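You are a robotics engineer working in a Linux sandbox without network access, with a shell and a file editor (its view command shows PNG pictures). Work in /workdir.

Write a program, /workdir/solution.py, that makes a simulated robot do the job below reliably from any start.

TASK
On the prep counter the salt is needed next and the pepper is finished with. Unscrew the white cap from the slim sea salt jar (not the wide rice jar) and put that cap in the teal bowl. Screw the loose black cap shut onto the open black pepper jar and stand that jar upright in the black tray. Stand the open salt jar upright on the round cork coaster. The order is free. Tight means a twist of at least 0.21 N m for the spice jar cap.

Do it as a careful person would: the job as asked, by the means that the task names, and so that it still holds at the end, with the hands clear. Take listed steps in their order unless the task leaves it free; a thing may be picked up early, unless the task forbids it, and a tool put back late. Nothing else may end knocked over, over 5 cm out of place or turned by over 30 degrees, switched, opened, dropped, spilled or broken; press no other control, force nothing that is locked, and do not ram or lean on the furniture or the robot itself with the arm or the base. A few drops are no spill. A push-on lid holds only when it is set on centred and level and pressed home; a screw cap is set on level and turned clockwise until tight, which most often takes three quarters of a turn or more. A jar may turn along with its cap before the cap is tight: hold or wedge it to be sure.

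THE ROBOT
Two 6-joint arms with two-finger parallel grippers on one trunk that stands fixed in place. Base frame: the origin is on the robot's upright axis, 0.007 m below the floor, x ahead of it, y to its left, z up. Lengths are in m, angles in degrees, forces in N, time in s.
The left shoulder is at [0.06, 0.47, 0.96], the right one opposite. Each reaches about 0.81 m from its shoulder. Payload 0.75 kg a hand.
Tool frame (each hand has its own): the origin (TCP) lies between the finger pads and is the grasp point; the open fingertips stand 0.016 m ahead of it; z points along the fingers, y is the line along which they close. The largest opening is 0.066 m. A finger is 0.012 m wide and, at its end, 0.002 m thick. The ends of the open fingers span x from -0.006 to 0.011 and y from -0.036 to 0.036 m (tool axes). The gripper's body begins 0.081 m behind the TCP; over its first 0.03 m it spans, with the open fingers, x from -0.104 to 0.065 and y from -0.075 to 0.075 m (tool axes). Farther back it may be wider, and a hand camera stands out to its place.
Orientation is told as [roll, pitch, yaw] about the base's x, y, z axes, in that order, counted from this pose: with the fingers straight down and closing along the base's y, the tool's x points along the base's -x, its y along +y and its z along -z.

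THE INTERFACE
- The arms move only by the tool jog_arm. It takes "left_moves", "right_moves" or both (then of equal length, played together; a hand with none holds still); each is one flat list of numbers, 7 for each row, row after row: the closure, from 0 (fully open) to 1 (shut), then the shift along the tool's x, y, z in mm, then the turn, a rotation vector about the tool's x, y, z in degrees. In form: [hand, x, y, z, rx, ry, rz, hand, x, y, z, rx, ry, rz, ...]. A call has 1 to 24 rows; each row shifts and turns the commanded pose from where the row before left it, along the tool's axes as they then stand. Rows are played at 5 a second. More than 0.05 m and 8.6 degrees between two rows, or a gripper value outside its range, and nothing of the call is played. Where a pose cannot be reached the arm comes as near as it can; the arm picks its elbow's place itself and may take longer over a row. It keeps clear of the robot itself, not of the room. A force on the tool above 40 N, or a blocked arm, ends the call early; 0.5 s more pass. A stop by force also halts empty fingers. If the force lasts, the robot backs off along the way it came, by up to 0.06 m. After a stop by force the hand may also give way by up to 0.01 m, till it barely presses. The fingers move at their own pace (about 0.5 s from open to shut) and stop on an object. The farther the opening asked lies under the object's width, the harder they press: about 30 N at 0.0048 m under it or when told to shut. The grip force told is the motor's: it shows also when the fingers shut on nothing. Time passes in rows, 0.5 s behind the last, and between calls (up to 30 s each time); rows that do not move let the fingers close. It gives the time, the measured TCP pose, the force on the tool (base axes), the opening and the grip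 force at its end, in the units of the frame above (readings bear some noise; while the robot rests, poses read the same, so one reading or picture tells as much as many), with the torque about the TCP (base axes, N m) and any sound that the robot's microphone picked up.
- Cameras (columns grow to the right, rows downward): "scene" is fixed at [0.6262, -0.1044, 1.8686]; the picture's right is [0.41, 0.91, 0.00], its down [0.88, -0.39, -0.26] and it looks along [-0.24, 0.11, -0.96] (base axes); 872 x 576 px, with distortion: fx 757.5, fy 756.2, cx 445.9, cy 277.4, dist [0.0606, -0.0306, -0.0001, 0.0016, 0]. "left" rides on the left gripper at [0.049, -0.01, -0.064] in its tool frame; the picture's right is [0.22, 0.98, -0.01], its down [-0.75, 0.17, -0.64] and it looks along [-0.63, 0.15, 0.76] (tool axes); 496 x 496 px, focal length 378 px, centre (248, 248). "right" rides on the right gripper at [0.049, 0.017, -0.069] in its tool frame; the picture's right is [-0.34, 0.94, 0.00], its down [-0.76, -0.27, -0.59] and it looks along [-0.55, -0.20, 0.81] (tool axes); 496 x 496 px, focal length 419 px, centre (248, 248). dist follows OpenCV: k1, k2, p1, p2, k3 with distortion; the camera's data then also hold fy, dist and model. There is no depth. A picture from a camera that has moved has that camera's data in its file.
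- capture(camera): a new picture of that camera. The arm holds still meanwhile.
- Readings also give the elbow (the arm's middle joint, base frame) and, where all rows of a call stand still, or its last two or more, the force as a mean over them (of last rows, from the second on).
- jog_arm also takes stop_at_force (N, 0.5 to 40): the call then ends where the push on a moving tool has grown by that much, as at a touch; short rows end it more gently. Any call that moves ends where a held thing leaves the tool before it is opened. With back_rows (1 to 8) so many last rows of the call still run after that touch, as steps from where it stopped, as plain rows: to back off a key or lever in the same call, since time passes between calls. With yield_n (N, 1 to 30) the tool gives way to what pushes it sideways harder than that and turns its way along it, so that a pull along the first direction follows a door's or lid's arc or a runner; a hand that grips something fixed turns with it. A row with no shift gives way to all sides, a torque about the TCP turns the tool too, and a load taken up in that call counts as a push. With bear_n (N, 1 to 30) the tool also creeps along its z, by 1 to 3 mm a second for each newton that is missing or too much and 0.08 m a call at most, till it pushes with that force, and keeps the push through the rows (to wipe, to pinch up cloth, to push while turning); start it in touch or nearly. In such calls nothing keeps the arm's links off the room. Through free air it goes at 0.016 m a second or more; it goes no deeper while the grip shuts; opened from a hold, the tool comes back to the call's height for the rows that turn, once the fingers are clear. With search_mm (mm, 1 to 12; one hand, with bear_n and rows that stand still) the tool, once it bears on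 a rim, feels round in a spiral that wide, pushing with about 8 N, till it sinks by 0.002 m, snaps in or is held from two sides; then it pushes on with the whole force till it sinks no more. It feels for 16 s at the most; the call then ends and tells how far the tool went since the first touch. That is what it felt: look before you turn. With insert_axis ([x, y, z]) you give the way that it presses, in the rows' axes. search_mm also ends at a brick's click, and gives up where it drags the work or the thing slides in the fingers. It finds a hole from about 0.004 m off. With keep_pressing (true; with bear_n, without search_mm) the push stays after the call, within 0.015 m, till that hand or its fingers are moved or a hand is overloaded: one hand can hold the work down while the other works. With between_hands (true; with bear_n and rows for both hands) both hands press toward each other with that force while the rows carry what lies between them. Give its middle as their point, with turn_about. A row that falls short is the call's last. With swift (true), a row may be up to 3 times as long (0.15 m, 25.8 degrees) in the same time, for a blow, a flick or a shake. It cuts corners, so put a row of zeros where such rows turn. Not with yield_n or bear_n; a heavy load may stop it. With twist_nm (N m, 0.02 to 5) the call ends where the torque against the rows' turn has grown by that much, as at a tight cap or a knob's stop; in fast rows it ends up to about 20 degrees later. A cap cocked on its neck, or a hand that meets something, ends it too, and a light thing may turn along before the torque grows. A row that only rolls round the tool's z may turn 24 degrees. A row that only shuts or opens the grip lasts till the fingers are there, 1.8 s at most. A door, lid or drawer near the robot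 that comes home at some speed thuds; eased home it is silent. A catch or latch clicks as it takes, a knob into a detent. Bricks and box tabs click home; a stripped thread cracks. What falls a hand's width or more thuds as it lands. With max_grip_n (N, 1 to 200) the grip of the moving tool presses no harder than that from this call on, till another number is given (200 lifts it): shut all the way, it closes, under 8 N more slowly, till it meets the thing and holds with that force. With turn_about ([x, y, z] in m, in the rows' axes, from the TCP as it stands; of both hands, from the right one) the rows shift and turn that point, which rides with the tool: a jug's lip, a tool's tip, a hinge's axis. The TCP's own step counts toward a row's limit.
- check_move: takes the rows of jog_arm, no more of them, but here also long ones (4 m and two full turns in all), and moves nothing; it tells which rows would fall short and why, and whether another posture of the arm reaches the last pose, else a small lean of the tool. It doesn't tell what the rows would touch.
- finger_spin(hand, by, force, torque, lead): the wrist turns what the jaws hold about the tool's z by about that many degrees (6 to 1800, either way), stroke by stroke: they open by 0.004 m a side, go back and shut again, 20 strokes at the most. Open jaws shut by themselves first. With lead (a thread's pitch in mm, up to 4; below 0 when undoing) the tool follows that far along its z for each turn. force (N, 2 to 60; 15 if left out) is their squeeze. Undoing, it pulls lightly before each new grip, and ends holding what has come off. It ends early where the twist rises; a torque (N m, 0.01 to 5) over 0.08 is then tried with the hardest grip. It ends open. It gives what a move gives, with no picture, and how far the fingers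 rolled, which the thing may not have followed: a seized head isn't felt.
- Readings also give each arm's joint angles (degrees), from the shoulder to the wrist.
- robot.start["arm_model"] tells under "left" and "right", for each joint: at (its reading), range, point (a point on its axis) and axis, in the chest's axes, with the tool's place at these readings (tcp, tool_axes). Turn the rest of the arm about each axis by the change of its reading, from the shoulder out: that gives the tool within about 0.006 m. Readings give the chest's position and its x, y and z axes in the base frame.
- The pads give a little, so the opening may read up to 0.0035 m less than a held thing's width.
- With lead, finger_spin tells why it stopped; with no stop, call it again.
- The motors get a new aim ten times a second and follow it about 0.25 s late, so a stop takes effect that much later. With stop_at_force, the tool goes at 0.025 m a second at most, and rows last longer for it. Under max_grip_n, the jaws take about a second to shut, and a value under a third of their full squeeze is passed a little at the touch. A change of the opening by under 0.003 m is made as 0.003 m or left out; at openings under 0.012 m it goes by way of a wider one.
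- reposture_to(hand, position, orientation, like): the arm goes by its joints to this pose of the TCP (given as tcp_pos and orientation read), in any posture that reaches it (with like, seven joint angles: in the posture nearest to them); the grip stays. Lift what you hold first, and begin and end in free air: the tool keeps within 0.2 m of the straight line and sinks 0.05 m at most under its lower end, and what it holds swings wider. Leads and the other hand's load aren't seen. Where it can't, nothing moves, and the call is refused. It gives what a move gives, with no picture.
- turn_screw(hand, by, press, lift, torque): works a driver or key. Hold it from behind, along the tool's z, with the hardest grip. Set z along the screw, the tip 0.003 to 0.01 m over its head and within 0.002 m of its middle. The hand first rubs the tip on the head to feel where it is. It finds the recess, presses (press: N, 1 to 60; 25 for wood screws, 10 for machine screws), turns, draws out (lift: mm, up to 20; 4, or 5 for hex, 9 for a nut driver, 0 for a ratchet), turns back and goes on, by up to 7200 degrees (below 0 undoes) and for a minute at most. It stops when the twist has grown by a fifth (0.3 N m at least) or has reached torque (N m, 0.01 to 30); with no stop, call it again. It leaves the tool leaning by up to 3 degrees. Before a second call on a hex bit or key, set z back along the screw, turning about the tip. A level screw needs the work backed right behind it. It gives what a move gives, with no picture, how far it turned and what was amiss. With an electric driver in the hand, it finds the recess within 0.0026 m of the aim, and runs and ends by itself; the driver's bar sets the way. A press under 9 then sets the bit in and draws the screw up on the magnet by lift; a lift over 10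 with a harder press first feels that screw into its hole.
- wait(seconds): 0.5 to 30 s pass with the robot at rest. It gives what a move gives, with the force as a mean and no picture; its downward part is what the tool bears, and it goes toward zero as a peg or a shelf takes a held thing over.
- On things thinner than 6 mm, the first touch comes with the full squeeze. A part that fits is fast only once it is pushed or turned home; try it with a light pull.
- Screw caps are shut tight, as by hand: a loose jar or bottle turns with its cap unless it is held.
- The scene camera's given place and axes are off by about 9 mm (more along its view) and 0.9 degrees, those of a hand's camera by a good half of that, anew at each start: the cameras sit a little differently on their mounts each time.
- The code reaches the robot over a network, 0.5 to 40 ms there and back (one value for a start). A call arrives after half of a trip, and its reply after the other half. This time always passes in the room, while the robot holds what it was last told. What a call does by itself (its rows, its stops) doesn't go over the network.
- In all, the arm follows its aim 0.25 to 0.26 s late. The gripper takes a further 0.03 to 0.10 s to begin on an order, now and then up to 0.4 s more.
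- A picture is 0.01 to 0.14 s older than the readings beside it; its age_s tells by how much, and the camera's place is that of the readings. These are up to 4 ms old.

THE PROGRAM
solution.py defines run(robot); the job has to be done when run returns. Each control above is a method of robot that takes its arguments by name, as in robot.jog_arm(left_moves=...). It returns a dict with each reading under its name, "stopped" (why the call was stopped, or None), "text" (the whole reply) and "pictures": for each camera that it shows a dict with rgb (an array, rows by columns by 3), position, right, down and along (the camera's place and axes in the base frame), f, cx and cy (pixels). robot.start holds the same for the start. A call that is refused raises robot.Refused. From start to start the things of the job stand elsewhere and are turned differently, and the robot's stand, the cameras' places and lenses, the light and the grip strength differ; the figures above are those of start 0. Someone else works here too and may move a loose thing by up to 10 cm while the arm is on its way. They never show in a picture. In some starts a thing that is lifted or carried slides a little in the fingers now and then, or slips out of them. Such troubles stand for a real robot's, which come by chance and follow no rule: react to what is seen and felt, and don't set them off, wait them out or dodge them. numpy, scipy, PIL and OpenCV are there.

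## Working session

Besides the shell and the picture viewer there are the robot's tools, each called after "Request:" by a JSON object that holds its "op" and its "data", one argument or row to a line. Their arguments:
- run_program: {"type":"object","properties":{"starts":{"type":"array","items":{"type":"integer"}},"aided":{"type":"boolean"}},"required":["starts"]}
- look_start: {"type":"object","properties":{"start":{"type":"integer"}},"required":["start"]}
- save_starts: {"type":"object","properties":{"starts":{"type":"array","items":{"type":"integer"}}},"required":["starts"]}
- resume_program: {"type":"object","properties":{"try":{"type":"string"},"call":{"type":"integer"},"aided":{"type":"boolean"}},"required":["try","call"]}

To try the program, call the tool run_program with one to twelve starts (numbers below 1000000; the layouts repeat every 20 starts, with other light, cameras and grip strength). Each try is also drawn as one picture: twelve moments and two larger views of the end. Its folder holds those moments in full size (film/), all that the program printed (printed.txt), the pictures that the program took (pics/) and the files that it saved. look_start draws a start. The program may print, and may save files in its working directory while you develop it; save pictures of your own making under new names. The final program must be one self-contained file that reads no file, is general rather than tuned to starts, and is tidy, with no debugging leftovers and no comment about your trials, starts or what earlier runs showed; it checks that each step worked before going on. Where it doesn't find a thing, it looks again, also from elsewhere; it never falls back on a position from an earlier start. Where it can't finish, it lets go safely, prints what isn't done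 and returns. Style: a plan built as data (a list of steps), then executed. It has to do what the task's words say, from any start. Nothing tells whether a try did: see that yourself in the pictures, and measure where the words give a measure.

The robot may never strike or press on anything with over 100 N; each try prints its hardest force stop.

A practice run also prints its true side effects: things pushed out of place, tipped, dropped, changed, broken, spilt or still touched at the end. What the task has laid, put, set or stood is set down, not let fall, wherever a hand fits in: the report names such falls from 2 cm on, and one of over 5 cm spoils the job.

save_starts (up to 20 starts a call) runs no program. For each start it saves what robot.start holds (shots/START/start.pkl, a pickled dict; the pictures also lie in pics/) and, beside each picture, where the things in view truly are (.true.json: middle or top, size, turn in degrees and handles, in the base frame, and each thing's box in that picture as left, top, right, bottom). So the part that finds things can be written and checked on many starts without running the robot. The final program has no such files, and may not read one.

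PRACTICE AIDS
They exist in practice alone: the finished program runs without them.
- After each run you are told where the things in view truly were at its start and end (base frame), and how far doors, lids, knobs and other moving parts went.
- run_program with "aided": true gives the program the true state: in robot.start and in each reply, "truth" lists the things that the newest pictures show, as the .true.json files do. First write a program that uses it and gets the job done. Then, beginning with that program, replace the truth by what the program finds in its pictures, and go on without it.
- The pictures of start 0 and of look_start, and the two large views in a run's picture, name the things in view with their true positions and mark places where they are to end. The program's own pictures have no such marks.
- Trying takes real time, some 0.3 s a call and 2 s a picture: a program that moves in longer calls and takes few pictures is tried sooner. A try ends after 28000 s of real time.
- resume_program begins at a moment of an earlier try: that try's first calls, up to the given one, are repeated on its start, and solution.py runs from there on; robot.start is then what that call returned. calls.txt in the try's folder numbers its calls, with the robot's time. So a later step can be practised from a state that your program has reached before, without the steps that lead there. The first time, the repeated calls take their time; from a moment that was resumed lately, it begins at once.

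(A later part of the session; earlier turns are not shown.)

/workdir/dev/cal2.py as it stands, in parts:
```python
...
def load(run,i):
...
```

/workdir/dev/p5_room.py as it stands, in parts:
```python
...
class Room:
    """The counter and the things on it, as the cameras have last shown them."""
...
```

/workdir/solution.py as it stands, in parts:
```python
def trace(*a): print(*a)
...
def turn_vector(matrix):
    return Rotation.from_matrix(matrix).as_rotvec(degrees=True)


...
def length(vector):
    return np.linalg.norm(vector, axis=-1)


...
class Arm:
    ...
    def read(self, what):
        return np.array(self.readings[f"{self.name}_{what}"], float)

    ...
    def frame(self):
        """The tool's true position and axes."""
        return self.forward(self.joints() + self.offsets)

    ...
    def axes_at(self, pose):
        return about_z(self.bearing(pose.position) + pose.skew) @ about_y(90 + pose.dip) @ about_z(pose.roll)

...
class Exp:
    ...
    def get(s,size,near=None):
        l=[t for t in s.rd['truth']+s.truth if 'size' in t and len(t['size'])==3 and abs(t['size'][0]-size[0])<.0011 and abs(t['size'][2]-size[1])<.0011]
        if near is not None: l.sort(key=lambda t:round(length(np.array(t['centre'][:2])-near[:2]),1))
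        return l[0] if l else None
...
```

```bash
cd /workdir && cat dev/p6_job.py; cat dev/x_common.py | head -80; cat dev/lib.py dev/ed.py dev/tplan.py
```

```text
# ---------------------------------------------------------------- the job

class Job:
    """The actions that the plan is made of, and their checks."""
    TRAVEL_HEIGHT = 0.185
    STROKE = 40.0           # how far a hand turns a cap to each side of mid stroke
    PRESS = 10.0            # N on a cap, which help to keep its jar from turning
    TIGHT = 0.42            # N m as read; the wrist reads high, and 0.21 must be certain
    FIRM = 0.32             # enough where the jar begins to turn along

    def __init__(self, robot):
        readings = dict(robot.start)
        self.arms = [Arm(robot, name, readings) for name in ("right", "left")]
        self.room = Room(robot, self.arms)
        self.things = self.room.things
        self.planner = Planner(self.room)
        self.hold = None        # the option by which a hand is holding a jar steady
        self.tight = False

    # ------------------------------------------------ moving about

    def partner(self, arm):
        return self.arms[arm is self.arms[0]]

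    def obstacles(self, kind):
        return self.room.others(kind) + (holding_hand(self.hold, self.room.counter) if self.hold else [])

    def overhead(self, arm, pose):
        return arm.above(pose, self.room.counter + self.TRAVEL_HEIGHT - pose.position[2])

    def travel(self, arm, pose):
        if arm.goal.position[2] < self.room.counter + self.TRAVEL_HEIGHT - 0.005:
            arm.rise(self.overhead(arm, arm.goal))
        arm.swing(pose)

    def hover(self, arm, kind, pose, opening):
        """Bring an open hand over a thing, and see that the thing is still there."""
        self.travel(arm, self.overhead(arm, pose))
        arm.set_opening(opening)
        self.room.watch(kind)

    def inspect(self, arm, kind, pose, height):
        """Measure a thing closely from above a grip on it, from two sides. Returns that grip, corrected."""
        about = replace(pose, roll=np.clip(pose.roll - np.copysign(180, pose.roll), -162, 162))
        self.hover(arm, kind, about, FULL_OPENING)
        arm.reach_down(about, height)
        views = [self.room.hand_view(arm)]
        arm.roll_to(pose.roll)
        views.append(self.room.hand_view(arm))
        thing = self.things[kind]
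        foot = measure(views, kind, thing.foot)
        if foot is None:
            raise Setback(f"a close look does not show the {kind.name}")
        self.things[kind] = replace(thing, foot=at_height(foot, thing.foot[2]))
        return pose.shifted(at_height(foot - thing.foot, 0))

    # ------------------------------------------------ picking up and setting down

    def close_on(self, arm, kind):
        if abs(arm.set_opening(0) + 0.0015 - 2 * kind.radius) > 0.003:
            arm.set_opening(FULL_OPENING)
            raise Setback(f"the fingers did not meet the {kind.name}")

    def pick_up(self, kind, option):
        arm, pose = option.arm, option.pose
        if pose.dip == 90:
            pose = self.inspect(arm, kind, pose, 0.056)
            arm.set_opening(CAP_OPENING)
        else:
            self.hover(arm, kind, pose, FULL_OPENING)
        arm.reach_down(pose)
        self.close_on(arm, kind)
        arm.take(self.things[kind])

    def carry(self, arm, target, *kinds):
        """Take a load to above a target, watching the counter and these things on the way."""
        for first, last in self.planner.route(arm, target, self.obstacles(arm.load.kind)):
            arm.rise(first)
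            arm.glide(last)
            self.room.watch(*kinds)

    def set_down(self, arm, pose, *kinds):
        self.carry(arm, pose, *kinds)
        arm.descend(pose, 0.004, feel=0.012)
        self.release(arm, CAP_OPENING if arm.load.kind in CAPS else FULL_OPENING)

    def release(self, arm, opening):
        self.things[arm.load.kind], arm.load = arm.carried(), None
        arm.set_opening(opening)

    def relay(self, kind, foot, *kinds):
        """Bring a thing to another foot, unless it stands there."""
        if length(foot - self.things[kind].foot) > 0.01:
            option = self.planner.transfer(self.things[kind], foot).required(f"bring the {kind.name} across")
            self.pick_up(kind, option)
            self.set_down(option.arm, option.arm.placing(foot), *kinds)
            self.clear_hands(kind)

    def clear_hands(self, *kinds):
        """Set down what is carried, park both arms, and look at the counter until these things are found."""
        for arm in sorted(self.arms, key=lambda each: bool(self.hold and each is self.hold.arm)):
            if arm.bears():
                self.room.survey()
                self.set_down(arm, self.planner.aside(arm, self.obstacles(arm.load.kind)).pose)
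            if arm.opening == 0:
                arm.set_opening(FULL_OPENING)
            if arm.goal is not arm.home:
                self.travel(arm, arm.home)
        self.hold = None
        self.room.take_stock()
        self.room.find(*kinds)

    def hands_are_clear(self):
        return all(arm.goal is arm.home and not arm.load for arm in self.arms)

    def recover(self):
        if not any(arm.bears() for arm in self.arms):
            self.clear_hands()

    # ------------------------------------------------ holding a jar and turning its cap

    def work_spot(self, kind, others):
        """Where both hands can best work on a jar, and how it is held there."""
        spot = self.planner.best_spot(self.things[kind], others, lambda jar: self.planner.teamwork(jar, others).cost)
        return spot, self.planner.teamwork(spot, others)

    def steady(self, spot, hold):
        """Hold a jar at a spot. Returns the other arm and its turning pose."""
        self.relay(spot.kind, spot.foot)
        jar, holder, turner = self.things[spot.kind], hold.arm, self.partner(hold.arm)
        pose = hold.pose.shifted(jar.foot - spot.foot)
        self.hover(holder, jar.kind, pose, FULL_OPENING)
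        holder.reach_down(pose)
        self.close_on(holder, jar.kind)
        self.hold = replace(hold, pose=pose)
        return turner, turning_pose(turner, jar, holder, pose)

    def reach_for_cap(self, kind):
        """Hold a shut jar and bring the other hand's fingers round its cap."""
        self.clear_hands(kind)
        turner, turning = self.steady(*self.work_spot(kind, self.room.others(kind)))
        turning = self.inspect(turner, kind, turning, 0.036)
        turner.set_opening(CAP_OPENING)
        turner.reach_down(turning)

    def strokes(self, kind, cap, way):
        """Grip a held jar's cap anew for stroke after stroke; yields the arm and the roll to turn to."""
        turner = self.partner(self.hold.arm)
        middle = turning_pose(turner, self.things[kind], self.hold.arm, self.hold.pose).roll
        for _ in range(14):
            turner.set_opening(CAP_OPENING)
            turner.roll_to(middle - way * self.STROKE)
            self.close_on(turner, cap)
            yield turner, middle + way * self.STROKE
        raise Setback(f"the {cap.name} turns on and on")

    def twist(self, turner, end, limit):
        """Press on a cap and turn it in short steps, up to a twist or until its jar gives way.

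        Returns the twists that were felt, less the wrist's own friction.
        """
        way, start, twists = np.sign(end - turner.goal.roll), turner.frame()[0], [0.0]
        turner.press(self.PRESS)
        while (way * (end - turner.goal.roll) > 1 and twists[-1] < limit and not turner.stopped
               and length((turner.frame()[0] - start)[:2]) < 0.006):
            step = min(abs(end - turner.goal.roll), 4 if twists[-1] > 0.2 else 10)
            turner.roll_to(turner.goal.roll + way * step, pace=5)
            twists.append(way * turner.read("torque")[2] - WRIST_FRICTION)
        turner.roll_to(turner.goal.roll - way * WRIST_GIVE * max(twists[-1], 0))
        turner.press(-self.PRESS)
        return twists

    def lifts_off(self, turner):
        """Pull gently at a gripped cap. Tells whether it came away without its jar."""
        seat, holder = turner.pose(), self.hold.arm
        rest = holder.frame()[0][2]
        for height in np.arange(0.003, 0.022, 0.003):
            turner.glide(turner.above(seat, height))
            if holder.frame()[0][2] > rest + 0.003 or turner.frame()[0][2] < seat.position[2] + height - 0.011:
                turner.descend(seat, 0.0, feel=0.003)
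                return False
        return True

    def seat(self, turner, pose):
        """Lower a cap over a jar's neck, trying a little to each side where it meets the rim."""
        for miss in [np.zeros(3), *circle(0.0013, count=4), *circle(0.0022, count=4) @ about_z(45)]:
            turner.rise(turner.above(turner.goal, pose.position[2] + 0.055 - turner.goal.position[2]))
            turner.descend(pose.shifted(miss), 0.016, feel=0.022)
            if turner.frame()[0][2] < pose.position[2] + 0.005:
                return
        raise Setback("the cap does not go over the neck")

    # ------------------------------------------------ the plan's actions and checks

    def calibrate(self):
        for arm in self.arms:
            arm.swing(arm.home)
        self.room.calibrate()

    def is_calibrated(self):
        return self.room.edge is not None

    def unscrew(self, jar, cap, open_jar):
        self.reach_for_cap(jar)
        for count, (turner, end) in enumerate(self.strokes(jar, cap, -1)):
            if count == 0 and self.twist(turner, end, 1.2)[-1] > 0.2:
                raise Setback(f"the {jar.name} turns along with its cap")
            turner.roll_to(end, pace=10)
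            if count >= 5 and count % 2:
                loose = Thing(cap, at_height(turner.frame()[0], self.things[jar].foot[2] + jar.height - 0.013))
                turner.take(loose)
                if self.lifts_off(turner):
                    self.room.change(jar, open_jar)
                    self.things[cap] = turner.carried()
                    return
                turner.load = None

    def set_cap_on(self, jar, cap, shut_jar):
        self.clear_hands(jar, cap)
        others = self.room.others(jar, cap)
        spot, hold = self.work_spot(jar, others)
        around = others + [spot] + holding_hand(hold, self.room.counter)

        def fetching(lying):
            return (2 * self.planner.upright_pick(self.partner(hold.arm), lying, around).cost
                    + length(lying.foot - spot.foot))

        self.relay(cap, self.planner.best_spot(self.things[cap], around + [self.things[jar]], fetching).foot)
        turner, turning = self.steady(spot, hold)
        turning = self.inspect(turner, jar, replace(turning, roll=turning.roll - self.STROKE), 0.027)
        option = self.planner.upright_pick(turner, self.things[cap], self.obstacles(cap))
        self.pick_up(cap, option.required(f"pick up the {cap.name}"))
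        turning = turning.shifted(-turner.axes_at(turning)[:, 0] * turner.load.foot[0])
        self.carry(turner, turning)
        self.seat(turner, turning)
        turner.load = None
        del self.things[cap]
        self.room.change(jar, shut_jar)

    def has_become(self, jar, cap, changed_jar):
        return changed_jar in self.things

    def tighten(self, jar, cap):
        if not self.hold or jar not in self.things:
            self.reach_for_cap(jar)
        for turner, end in self.strokes(jar, cap, 1):
            twists = self.twist(turner, end, self.TIGHT)
            if max(twists) > (self.FIRM if end - turner.goal.roll > 4 or min(twists[-6:]) > self.FIRM else self.TIGHT):
                self.tight = True
                return

    def is_tight(self, jar, cap):
        return self.tight

    def put(self, kind, place):
        """Bring a thing into or onto a place, by way of the counter where no hand reaches both."""
        option = cheapest(self.planner.delivery(arm, place) for arm in self.arms
                          if arm.load and arm.load.kind is kind and self.room.knows(place))
        if option.arm is None:
            self.clear_hands(kind, place)
            if self.is_in(kind, place):
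                return
            self.relay(kind, self.planner.stopover(self.things[kind], place).foot)
            pick = self.planner.pick_for(self.things[kind], place).required(f"reach the {place.name}")
            self.pick_up(kind, pick)
            option = self.planner.delivery(pick.arm, place).required(f"reach the {place.name}")
        if place is BOWL:
            self.carry(option.arm, option.pose, place)
            option.arm.descend(option.pose, 0.01, feel=0.01)
            self.release(option.arm, BOWL_OPENING)
        else:
            self.set_down(option.arm, option.pose, place)
        self.clear_hands()

    def is_in(self, kind, place):
        return (self.room.knows(kind) and self.room.knows(place) and not any(arm.load for arm in self.arms)
                and self.things[place].beside(self.things[kind].foot) < -kind.radius)


# ---------------------------------------------------------------- the plan

@dataclass(frozen=True)
class Step:
    words: str
    action: object
    check: object
    things: tuple = ()

    def is_done(self, job):
        return self.check(job, *self.things)

    def carry_out(self, job, attempts=4):
        for attempt in range(attempts):
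            if self.is_done(job):
                return
            try:
                job.room.wary = attempt == 0
                if attempt:
                    job.recover()
                self.action(job, *self.things)
            except (Setback, Impossible) as trouble:
                print(f"Could not {self.words}: {trouble}.")
                if isinstance(trouble, Impossible):
                    return


PLAN = [
    Step("calibrate the cameras and arms", Job.calibrate, Job.is_calibrated),
    Step("unscrew the white cap from the salt jar", Job.unscrew, Job.has_become, (SALT, WHITE_CAP, OPEN_SALT)),
    Step("put the white cap in the bowl", Job.put, Job.is_in, (WHITE_CAP, BOWL)),
    Step("stand the open salt jar on the coaster", Job.put, Job.is_in, (OPEN_SALT, COASTER)),
    Step("set the black cap on the pepper jar", Job.set_cap_on, Job.has_become, (PEPPER, BLACK_CAP, SHUT_PEPPER)),
    Step("screw the black cap tight", Job.tighten, Job.is_tight, (SHUT_PEPPER, BLACK_CAP)),
    Step("stand the pepper jar in the tray", Job.put, Job.is_in, (SHUT_PEPPER, TRAY)),
    Step("clear the hands", Job.clear_hands, Job.hands_are_clear),
]


def run(robot):
    job = Job(robot)
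    for step in PLAN + PLAN:        # the second round takes up whatever is left or has come undone
        step.carry_out(job)
    undone = [step.words for step in PLAN if not step.is_done(job)]
    print("Not done: " + "; ".join(undone) + "." if undone else "The job is done.")
import pickle
np.set_printoptions(precision=2,suppress=True,linewidth=200)
class Exp:
    def __init__(s,robot):
        for n in('right','left'):
            if n not in robot.start['pictures']: robot.start['pictures'][n]=robot.capture(camera=n)['pictures'][n]
        s.robot=robot; s.truth=[]; s.rd=dict(robot.start); s.R,s.L=s.arms=[Arm(robot,n,s.rd) for n in('right','left')]; s.log=[]
    def park(s,a): a.swing(Pose(np.array([.3,a.shoulder[1],1.15])))
    def calib(s):
        for a in s.arms: s.park(a)
        pic=s.robot.capture(camera='scene')['pictures']['scene']
        c=s.cal=Calibration(View(pic),s.arms)
        for a in s.arms:
            for x,y,z,dip,roll in c.STATIONS:
                a.swing(Pose(np.array([x,-a.side*y,z]),dip,a.side*roll)); a.play([a.aim])
                c.add(a,View(s.robot.capture(camera=a.name)['pictures'][a.name]))
            s.park(a)
        c.solve(); s.z=c.counter
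        print('CAL',(c.counter,[x.tolist() for x in c.scene_frame],[(a.offsets.tolist(),a.mount_error.tolist(),a.shift.tolist()) for a in s.arms])); print(np.array([length(x.errors(c.scene_frame,c.counter)[:6]) for x in c.sightings]))
    def look(s,a,tag=''):
        n=a.name if a else 'scene'
        r=s.robot.capture(camera=n); v=View(r['pictures'][n]); s.truth=r.get('truth')
        v.position,v.axes=a.camera_frame((v.position,v.axes),a.joints()) if a else s.cal.scene_frame
        for b in [a] if a else s.arms:
            for q in b.solids()[:2 if b is a else None]: v.hide(q)
        s.log.append(dict(tag=tag,cam=n,counter=s.z,view=dict(v.__dict__,grey=None,clear=v.clear>0),truth=s.truth,frames={b.name:b.frame() for b in s.arms},widths={b.name:b.read('width') for b in s.arms}))
        return v
    def get(s,size,near=None):
        l=[t for t in s.rd['truth']+s.truth if 'size' in t and len(t['size'])==3 and abs(t['size'][0]-size[0])<.0011 and abs(t['size'][2]-size[1])<.0011]
        if near is not None: l.sort(key=lambda t:round(length(np.array(t['centre'][:2])-near[:2]),1))
        return l[0] if l else None
    def say(s,a,tag=''):
        p,R=a.frame(); print(tag,a.name,s.rd['t'],'err',(p-a.goal.position)*1000,turn_vector(R@a.axes_at(a.goal).T).round(1),'F',a.read('ft_force'),'T',a.read('torque'),'w',a.read('width')*1000,a.read('gripper_force'),a.stopped)
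    def tell(s,*ts):
        print('    ',[(t['centre'],t['yaw'],t['tilt']) for t in ts if t])
    def relay(s,a,src,dst,dip=50,h=.055,dz=0):
        g=Pose(at_height(src,s.z+h),dip); a.swing(a.above(g,.1)); s.look(None,'hoverjar')
        a.descend(g); s.say(a,'at'); a.set_opening(0); s.say(a,'grip'); s.look(a,'gripjar')
        d=Pose(at_height(dst,s.z+h+dz),dip)
        a.glide(g.raised(.03+dz)); s.say(a,'lift'); a.glide(d.raised(.03)); s.say(a,'over'); s.look(a,'carryjar'); s.look(None,'carryjar'); print(a.descend(d.raised(.004),.012),(a.goal.position-d.position)*1000); s.say(a)
        a.set_opening(.066); s.say(a,'open'); a.glide(a.above(d,.1))
    def hold(s,a,xy,dip=12):
        cam=a.mount[0]; c,sn=cos_sin(dip); h=(cam[0]+.018)*c-(.017-cam[2])*sn+.006; print('hold h',h,cam,a.mount_error)
        g=Pose(at_height(np.array(xy[:2])-.004*np.array(cos_sin(a.bearing(xy))),s.z+h),dip)
        a.swing(g.raised(.13)); s.say(a,'swung'); s.look(None,'hoverhold'); a.descend(g); s.say(a,'hold'); s.look(a,'hold'); a.set_opening(0); s.say(a,'held'); s.look(a,'held')
    def usecal(s,CAL):
        class c: scene_frame=[np.array(x) for x in CAL[1]]
        s.cal=c; s.z=CAL[0]
        for a,q in zip(s.arms,CAL[2]): a.offsets,a.mount_error,a.shift=map(np.array,q)
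    def fine(s,kind,p,views):
        p=at_height(p,s.z); d=[detect(v,s.z,kind,np.array([p[:2]-.015,p[:2]+.015]),least=.05,in_sight=.3) for v in views]; print([((k[0].position-p)*1000,k[0].score) for k in d if k])
        q=np.mean([k[0].position for k in d if k and k[0].score>.4] or [p],0)
        for v in views: measure([v],kind,q)
        m=measure(views,kind,q); return q if m is None else m
CAL11=(np.float64(0.8994412950668794), [[0.7154180247719836, -0.08509342579439402, 2.349221612448927], [[0.20471650264403257, 0.9604712471955787, -0.18864288180518612], [0.9787976995185239, -0.19953526770505736, 0.04626813546185348], [0.006798305850809078, -0.19411506961707203, -0.9809552093674403]]], [([0.8317193843475608, -0.17939158043452877, -0.7336497987427797, 0.21944396628634869, -1.6464896053920708, -0.7876198156936567], [-0.0006561970929079339, 0.003967808136863799, 0.0007577238585821822, -0.13213276461916518, -0.30270893101523366, -0.2995587151015278], [-0.00858996342148048, -0.005021279788979001, -0.0007114300703574795]), ([1.4400930681736432, -0.3159981834838971, -0.10901040948020545, -2.8115795840996576, 4.243169590505299, -2.7611880223519223], [0.002169089725193742, 0.0012227968105382942, -0.0038710176328557713, 0.01620460975700738, 0.08917006266543606, 0.014448382695473992], [0.004224085287184004, 0.0004807812830780561, 0.00030568784127239844])])
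PJ,PC,SJ,SC=(.046,.103),(.042,.018),(.042,.093),(.039,.016)
import glob,pickle,json,sys,time
for _f in sorted(glob.glob('/workdir/dev/p[0-9]_*.py')): exec(compile(open(_f).read(),_f,'exec'))
np.set_printoptions(precision=2,suppress=True,linewidth=200)
def mkview(d):
    v=View.__new__(View); v.__dict__.update(d); v.grey=v.rgb.astype(np.float32).mean(2)
    if v.clear is None: v.clear=np.ones(v.grey.shape,np.float32)
    v.clear=v.clear.astype(np.float32)
    return v
def draw(im,v,P,col=(255,0,0),k=1):
    for u in v.project(P).reshape(-1,2):
        if abs(u).max()<3000: cv2.circle(im,(int(((u[0]+.5)*k-.5)*16),int(((u[1]+.5)*k-.5)*16)),14,col,-1,cv2.LINE_AA,4)
def sheet(ims,n,f='view/g.png'):
    ims=list(ims)
    while len(ims)%n: ims.append(ims[0]*0)
    cv2.imwrite('/workdir/'+f,np.vstack([np.hstack(ims[j:j+n]) for j in range(0,len(ims),n)])[:,:,::-1])
def logview(e):
    v=mkview(e['view'])
    if e['cam']!='scene' and e['view']['clear'] is None:
        p,R=e['frames'][e['cam']]
        for s in finger_solids(e['widths'][e['cam']]): v.hide(p+s@R.T)
    return v
def crop(v,p,size=.14,out=250,marks=()):
    u=v.project(p); s=v.lens[0,0]/length(v.position-p); k=out/(size*s)
    im=v.rgb.copy(); im[v.clear<.5,2]=np.maximum(im[v.clear<.5,2],90)
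    im=cv2.warpAffine(im,np.array([[k,0,out/2-k*u[0]],[0,k,out/2-k*u[1]]]),(out,out),flags=cv2.INTER_CUBIC)
    for P,col in marks:
        for q in (v.project(P).reshape(-1,2)-u)*k+out/2:
            if abs(q).max()<2000: cv2.circle(im,(int(q[0]*16),int(q[1]*16)),12,col,-1,cv2.LINE_AA,4)
    return im
def edit(p,*pairs):
    p='/workdir/dev/'+p; s=open(p).read()
    for a,b in pairs:
        if isinstance(a,tuple):
            i=s.index(a[0]); j=s.index(a[1],i) if a[1] else len(s); s=s[:i]+b+s[j:]
        else:
            assert s.count(a)==1,(a,s.count(a)); s=s.replace(a,b)
    open(p,'w').write(s)
exec(open('dev/lib.py').read())
from multiprocessing import Pool
S=[(mkview(d),z,T) for d,z,T in pickle.load(open('dev/scenes.pkl','rb'))]; E=pickle.load(open('dev/edges.pkl','rb'))
def mk(i):
    v,z,T=S[i]
    class rb: start=pickle.load(open(f'shots/{i}/start.pkl','rb'))
    j=Job(rb); r=j.room; r.counter=z; r.view=v; r.edge=E[i]
    for k,n in((SALT,0),(PEPPER,3),(BLACK_CAP,6),(COASTER,5),(BOWL,2),(TRAY,4)): r.things[k]=Thing(k,at_height(T[n]['centre'],z),T[n]['yaw'])
    r.survey=lambda:[]; r.take_stock(); return j
def one(i):
    j=mk(i); r=j.room; P=j.planner; T=r.things; t0=time.time(); out=[f'{i:2d}']
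    d=lambda o:'--' if not o.arm else f'{o.arm.name[0]}{o.pose.dip:.0f}/{o.pose.skew or o.pose.roll:.0f}={o.cost:.1f}'
    def go(k,s):
        if length(s-T[k].foot)>.01: out.append(f'{d(P.transfer(T[k],s))}'); T[k]=Thing(k,s)
    try:
        s,h=j.work_spot(SALT,r.others(SALT)); go(SALT,s.foot); tu=j.partner(h.arm); out.append(f'S{s.foot[:2]*100}'.replace('  ',' ')+d(h)+' st%.3f'%tu.stretch(turning_pose(tu,s,h.arm,h.pose)))
        o=P.into_bowl(j.arms[1],T[BOWL]); out.append('| B'+d(o)+' h%.0f'%((o.pose.position[2]-r.counter)*1000)); r.change(SALT,OPEN_SALT)
        out.append('| K'); go(OPEN_SALT,P.goal_foot(COASTER)); out.append('|')
        others=r.others(PEPPER,BLACK_CAP); s,h=j.work_spot(PEPPER,others); around=others+[s]+holding_hand(h,r.counter); tu=j.partner(h.arm)
        c=P.best_spot(T[BLACK_CAP],around+[T[PEPPER]],lambda l:2*P.upright_pick(tu,l,around).cost+length(l.foot-s.foot)); go(BLACK_CAP,c.foot); out.append('C'+d(P.upright_pick(tu,c,around)))
        go(PEPPER,s.foot); out.append(f'P{s.foot[:2]*100}'.replace('  ',' ')+d(h)); out.append('| T'); go(PEPPER,P.goal_foot(TRAY))
    except Impossible as e: out.append(str(e))
    return ' '.join(out)+' t%.0f b%d'%(time.time()-t0,len(r.bystanders))
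if __name__=='__main__':
    np.set_printoptions(precision=0); print('\n'.join(Pool(2).map(one,range(20))))
```

```bash
cd /workdir && cat > dev/wrap.py <<'EOF'


import pickle, time, traceback
np.set_printoptions(precision=3, suppress=True, linewidth=220)
_LOG, _DEPTH, _JOB, _N = [], [0], [], [0]
def _fmt(x):
    if isinstance(x, Arm): return x.name
    if isinstance(x, Kind): return x.name
    if isinstance(x, Pose): return f"P({(x.position*1000).round(1)} {x.dip:.0f}/{x.roll:.0f}/{x.skew:.0f})"
    if isinstance(x, Thing): return f"{x.kind.name}@{(x.foot*1000).round(1)}s{x.score:.2f}"
    if isinstance(x, Option): return f"O({x.cost:.2f} {_fmt(x.arm)} {_fmt(x.pose)})"
    if isinstance(x, (list, tuple)): return "[" + " ".join(_fmt(y) for y in x[:30]) + "]"
    if isinstance(x, float): return f"{x:.4g}"
    if isinstance(x, View): return "view"
    return str(x)
def _wrap(cls, name, args=True):
    f = getattr(cls, name)
    def g(self, *a, **k):
        job = _JOB[0] if _JOB else None
        head = "  " * _DEPTH[0] + f"#{_N[0]} t{job.arms[0].readings['t'] if job else 0:.0f} {getattr(self, 'name', '')}.{name} " + (" ".join(_fmt(x) for x in a) if args else "")
        print(head); _DEPTH[0] += 1
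        try: r = f(self, *a, **k)
        finally: _DEPTH[0] -= 1
        if r is not None: print("  " * _DEPTH[0] + f" -> {name}", _fmt(r))
        if cls is Arm:
            p, R = self.frame(); print("  " * _DEPTH[0] + "    err", ((p - self.goal.position) * 1000).round(1), turn_vector(R @ self.axes_at(self.goal).T).round(1), "F", self.read("ft_force"), "T", self.read("torque"), "w", self.read("width") * 1000, self.stopped or "")
        return r
    setattr(cls, name, g)
for _n in "hover inspect pick_up carry set_down relay clear_hands recover steady reach_for_cap twist lifts_off seat unscrew set_cap_on tighten put".split(): _wrap(Job, _n)
_wrap(Job, "work_spot", False)
for _n in "swing glide descend press set_opening roll_to".split(): _wrap(Arm, _n)
def _logview(name):
    f = getattr(Room, name)
    def g(self, *a):
        v = f(self, *a)
        _LOG.append(dict(tag=f"#{_N[0]}", cam=a[0].name if a else "scene", counter=self.counter, view=dict(v.__dict__, grey=None, clear=v.clear > 0), truth=_TRUTH[0], frames={b.name: b.frame() for b in self.arms}, widths={b.name: b.read("width") for b in self.arms}))
        print("  " * _DEPTH[0] + f"view {len(_LOG) - 1} {_LOG[-1]['cam']}")
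        return v
    setattr(Room, name, g)
_TRUTH = [None]
_logview("scene_view"); _logview("hand_view")
_SIZES = {"salt": (.042, .093), "white": (.039, .016), "pepper": (.046, .103), "black": (.042, .018)}
def _true(kind):
    for key, (d, h) in _SIZES.items():
        if key in kind.name:
            return [t for t in _TRUTH[0] or [] if len(t.get("size", [])) == 3 and abs(t["size"][0] - d) < .0011 and abs(t["size"][2] - h) < .0011]
    return [t for t in _TRUTH[0] or [] if "centre" in t and kind.name in t["name"]]
_survey = Room.survey
def _s(self):
    r = _survey(self); out = []
    for k, t in self.things.items():
        if t is None: out.append(k.name + " NONE"); continue
        c = sorted(_true(k), key=lambda q: length(np.array(q["centre"][:2]) - t.foot[:2]))
        out.append(f"{k.name} {(t.foot[:2]*1000).round()} s{t.score:.2f}" + (f" e{((t.foot[:2] - c[0]['centre'][:2]) * 1000).round(1)}" + (f" TILT{c[0]['tilt']}" if c[0].get("tilt", 0) > 2 else "") if c else ""))
    print("  " * _DEPTH[0] + "survey", "; ".join(out), "MOVED " + _fmt(r) if r else "")
    return r
Room.survey = _s
_init = Job.__init__
class _Counting:
    def __init__(s, robot): s._r = robot; s.start = robot.start; s.Refused = robot.Refused
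    def __getattr__(s, n):
        f = getattr(s._r, n)
        def g(**k):
            _N[0] += 1; r = f(**k)
            if r.get("truth") is not None: _TRUTH[0] = r["truth"]
            if r.get("stopped") or "sound" in r.get("text", "") and r.get("sound"): print("  !!", n, r.get("stopped"), r.get("sound"))
            return r
        return g
def _i(self, robot):
    _init(self, robot); _JOB.append(self)
Job.__init__ = _i
_cal = Room.calibrate
def _c(self):
    _cal(self); print("CAL", (float(self.counter), [x.tolist() for x in self.scene_frame], [(a.offsets.tolist(), a.mount_error.tolist(), a.shift.tolist()) for a in self.arms], self.edge.tolist()))
Room.calibrate = _c
_run = run
def run(robot):
    try: _run(_Counting(robot))
    except Exception: print(traceback.format_exc())
    pickle.dump(_LOG, open("log.pkl", "wb"))
    print(" " * 3000)
EOF
cat > dev/build.sh <<'EOF'
#!/bin/bash
# build.sh [final]
cd /workdir
if [ "$1" = final ]; then cat dev/p[1-6]_*.py | grep -v '^ *trace(' > solution.py
else cat dev/p[0-6]_*.py dev/wrap.py > solution.py; fi
python -m py_compile solution.py && wc -l solution.py
EOF
chmod +x dev/build.sh; dev/build.sh; python - <<'EOF'
import pickle
s=pickle.load(open('/workdir/shots/0/start.pkl','rb')); print(s.keys())
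import json; print(json.load(open('/workdir/shots/0/pics/000_scene.true.json')))
EOF
```

```text
1690 solution.py
dict_keys(['stopped', 'text', 't', 'left_tcp_pos', 'left_orientation', 'left_ft_force', 'left_torque', 'left_width', 'left_gripper_force', 'left_joint angles', 'left_elbow', 'right_tcp_pos', 'right_orientation', 'right_ft_force', 'right_torque', 'right_width', 'right_gripper_force', 'right_joint angles', 'right_elbow', 'chest position', 'chest axes', 'pictures', 'arm_model'])
{'time_s': 0.0, 'things': [{'name': 'spice jar', 'centre': [0.51, 0.131, 0.953], 'size': [0.042, 0.042, 0.093], 'yaw': 100.0, 'tilt': 0, 'foot_top_z': [0.907, 1.0], 'box': [563, 309, 604, 348]}, {'name': 'spice jar cap', 'centre': [0.51, 0.131, 0.995], 'size': [0.039, 0.039, 0.016], 'yaw': 100.0, 'tilt': 0, 'foot_top_z': [0.987, 1.003], 'box': [574, 300, 609, 335]}, {'name': 'bowl', 'centre': [0.676, 0.197, 0.934], 'size': [0.127, 0.124, 0.055], 'yaw': -68.0, 'tilt': 0, 'foot_top_z': [0.907, 0.961], 'box': [646, 374, 757, 485]}, {'name': 'spice jar', 'centre': [0.482, -0.185, 0.958], 'size': [0.046, 0.046, 0.103], 'yaw': -142.0, 'tilt': 0, 'foot_top_z': [0.907, 1.01], 'box': [314, 387, 361, 431]}, {'name': 'takeout tray', 'centre': [0.472, 0.259, 0.922], 'size': [0.15, 0.11, 0.03], 'yaw': 117.0, 'tilt': 0, 'foot_top_z': [0.907, 0.937], 'box': [594, 201, 721, 328]}, {'name': 'coaster', 'centre': [0.54, -0.043, 0.91], 'size': [0.099, 0.099, 0.007], 'yaw': -91.0, 'tilt': 0, 'foot_top_z': [0.907, 0.913], 'box': [426, 368, 505, 449]}, {'name': 'spice jar cap', 'centre': [0.416, -0.029, 0.916], 'size': [0.042, 0.042, 0.018], 'yaw': -142.0, 'tilt': 0, 'foot_top_z': [0.907, 0.925], 'box': [418, 297, 452, 333]}, {'name': 'spice jar cap', 'centre': [0.653, 0.095, 1.004], 'size': [0.042, 0.042, 0.018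], 'yaw': -83.0, 'tilt': 0, 'foot_top_z': [0.995, 1.013], 'box': [601, 422, 644, 463]}, {'name': 'spice jar', 'centre': [0.653, 0.095, 0.958], 'size': [0.046, 0.046, 0.103], 'yaw': -83.0, 'tilt': 0, 'foot_top_z': [0.907, 1.01], 'box': [586, 423, 627, 466]}]}
```

Request:
{"op": "run_program", "data": {
  "starts": [2,11],
  "aided": true
}}

```text
start 2: the program ran to its end; ended at 1045 s after 882 calls; force stops 0; side effects: none; picture: runs/025_start2/film.png
truly, at the start (base frame, m): spice jar middle [0.374, 0.065, 0.95], turned 178.0 degrees; spice jar cap middle [0.374, 0.065, 0.992], turned 178.0 degrees; bowl middle [0.664, 0.147, 0.929], turned -82.0 degrees; spice jar middle [0.529, -0.241, 0.955], turned 166.0 degrees; takeout tray middle [0.38, 0.274, 0.918], turned -47.0 degrees; coaster middle [0.488, -0.052, 0.906], turned 77.0 degrees; spice jar cap middle [0.372, -0.058, 0.912], turned -90.0 degrees; lentil jar lid middle [0.58, -0.139, 1.008], turned -100.0 degrees; lentil jar middle [0.58, -0.139, 0.958], turned -100.0 degrees; spice jar cap middle [0.611, 0.045, 1.001], turned -97.0 degrees; rice jar lid middle [0.63, -0.047, 1.008], turned -97.0 degrees; spice jar middle [0.611, 0.045, 0.955], turned -97.0 degrees; rice jar middle [0.63, -0.047, 0.958], turned -97.0 degrees; banana piece middle [0.604, -0.252, 0.916], turned -97.0 degrees; banana piece middle [0.598, -0.299, 0.916], turned -77.0 degrees
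truly, at the end (base frame, m): spice jar middle [0.489, -0.049, 0.956], turned 166.0 degrees; spice jar cap middle [0.672, 0.142, 0.918], turned -156.0 degrees; bowl middle [0.664, 0.147, 0.929], turned -82.0 degrees; spice jar middle [0.384, 0.27, 0.959], turned -142.0 degrees; takeout tray middle [0.38, 0.274, 0.918], turned -47.0 degrees; coaster middle [0.488, -0.052, 0.906], turned 77.0 degrees; spice jar cap middle [0.384, 0.27, 1.005], turned 92.0 degrees; kitchen timer minute button middle [0.522, -0.516, 0.924], slid to -0.0 (shut 0.0, open 0.003); kitchen timer second button middle [0.518, -0.543, 0.924], slid to -0.0 (shut 0.0, open 0.003); kitchen timer start button middle [0.515, -0.57, 0.924], slid to -0.0 (shut 0.0, open 0.003); kitchen timer middle [0.534, -0.545, 0.912], turned -97.0 degrees; spoon middle [0.622, -0.47, 0.907], turned -89.0 degrees; banana piece middle [0.598, -0.299, 0.916], turned -77.0 degrees; banana piece middle [0.604, -0.252, 0.916], turned -97.0 degrees; berry tray middle [0.624, -0.278, 0.916], turned -97.0 degrees; mango piece middle [0.644, -0.305, 0.917], turned -37.0 degrees
truly, parts that move: kitchen timer minute button slides from 0 (shut) to 3 (open) mm: -0 at the start, -0 to -0 on the way, -0 at the end; kitchen timer second button slides from 0 (shut) to 3 (open) mm: -0 at the start, -0 to -0 on the way, -0 at the end; kitchen timer start button slides from 0 (shut) to 3 (open) mm: -0 at the start, -0 to -0 on the way, -0 at the end

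start 11: the program ran to its end; ended at 1034 s after 891 calls; force stops 0; side effects: spice jar cap was let fall 3 cm into its place; picture: runs/025_start11/film.png
truly, at the start (base frame, m): spice jar middle [0.522, 0.098, 0.944], turned 87.0 degrees; spice jar cap middle [0.522, 0.098, 0.986], turned 87.0 degrees; bowl middle [0.702, 0.124, 0.924], turned -111.0 degrees; spice jar middle [0.443, -0.223, 0.949], turned 151.0 degrees; takeout tray middle [0.382, 0.187, 0.913], turned 102.0 degrees; coaster middle [0.536, -0.111, 0.901], turned 29.0 degrees; spice jar cap middle [0.418, -0.079, 0.907], turned -120.0 degrees; orange half middle [0.604, 0.626, 0.927], turned -37.0 degrees; spice jar cap middle [0.652, 0.021, 0.995], turned -94.0 degrees; rice jar lid middle [0.675, -0.071, 1.003], turned -94.0 degrees; orange half middle [0.657, 0.687, 0.927], turned -37.0 degrees
truly, at the end (base frame, m): spice jar middle [0.537, -0.108, 0.951], turned 56.0 degrees; spice jar cap middle [0.704, 0.124, 0.912], turned 88.0 degrees; bowl middle [0.702, 0.124, 0.924], turned -111.0 degrees; spice jar middle [0.384, 0.185, 0.953], turned 176.0 degrees; takeout tray middle [0.382, 0.187, 0.913], turned 102.0 degrees; coaster middle [0.536, -0.11, 0.901], turned 29.0 degrees; spice jar cap middle [0.384, 0.185, 0.999], turned 27.0 degrees; kitchen timer minute button middle [0.586, -0.544, 0.919], slid to -0.0 (shut 0.0, open 0.003); kitchen timer second button middle [0.584, -0.571, 0.919], slid to -0.0 (shut 0.0, open 0.003); kitchen timer start button middle [0.582, -0.598, 0.919], slid to -0.0 (shut 0.0, open 0.003); kitchen timer middle [0.599, -0.572, 0.907], turned -94.0 degrees; orange half middle [0.604, 0.626, 0.927], turned -37.0 degrees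; banana piece middle [0.632, -0.348, 0.911], turned -55.0 degrees; banana piece middle [0.62, -0.302, 0.911], turned -75.0 degrees; berry tray middle [0.648, -0.319, 0.91], turned -75.0 degrees; lime half middle [0.678, 0.564, 0.923], turned -37.0 degrees
truly, parts that move: kitchen timer minute button slides from 0 (shut) to 3 (open) mm: -0 at the start, -0 to -0 on the way, -0 at the end; kitchen timer second button slides from 0 (shut) to 3 (open) mm: -0 at the start, -0 to -0 on the way, -0 at the end; kitchen timer start button slides from 0 (shut) to 3 (open) mm: -0 at the start, -0 to -0 on the way, -0 at the end; probe thermometer button slides from 0 (shut) to 3 (open) mm: -0 at the start, -0 to -0 on the way, -0 at the end
```

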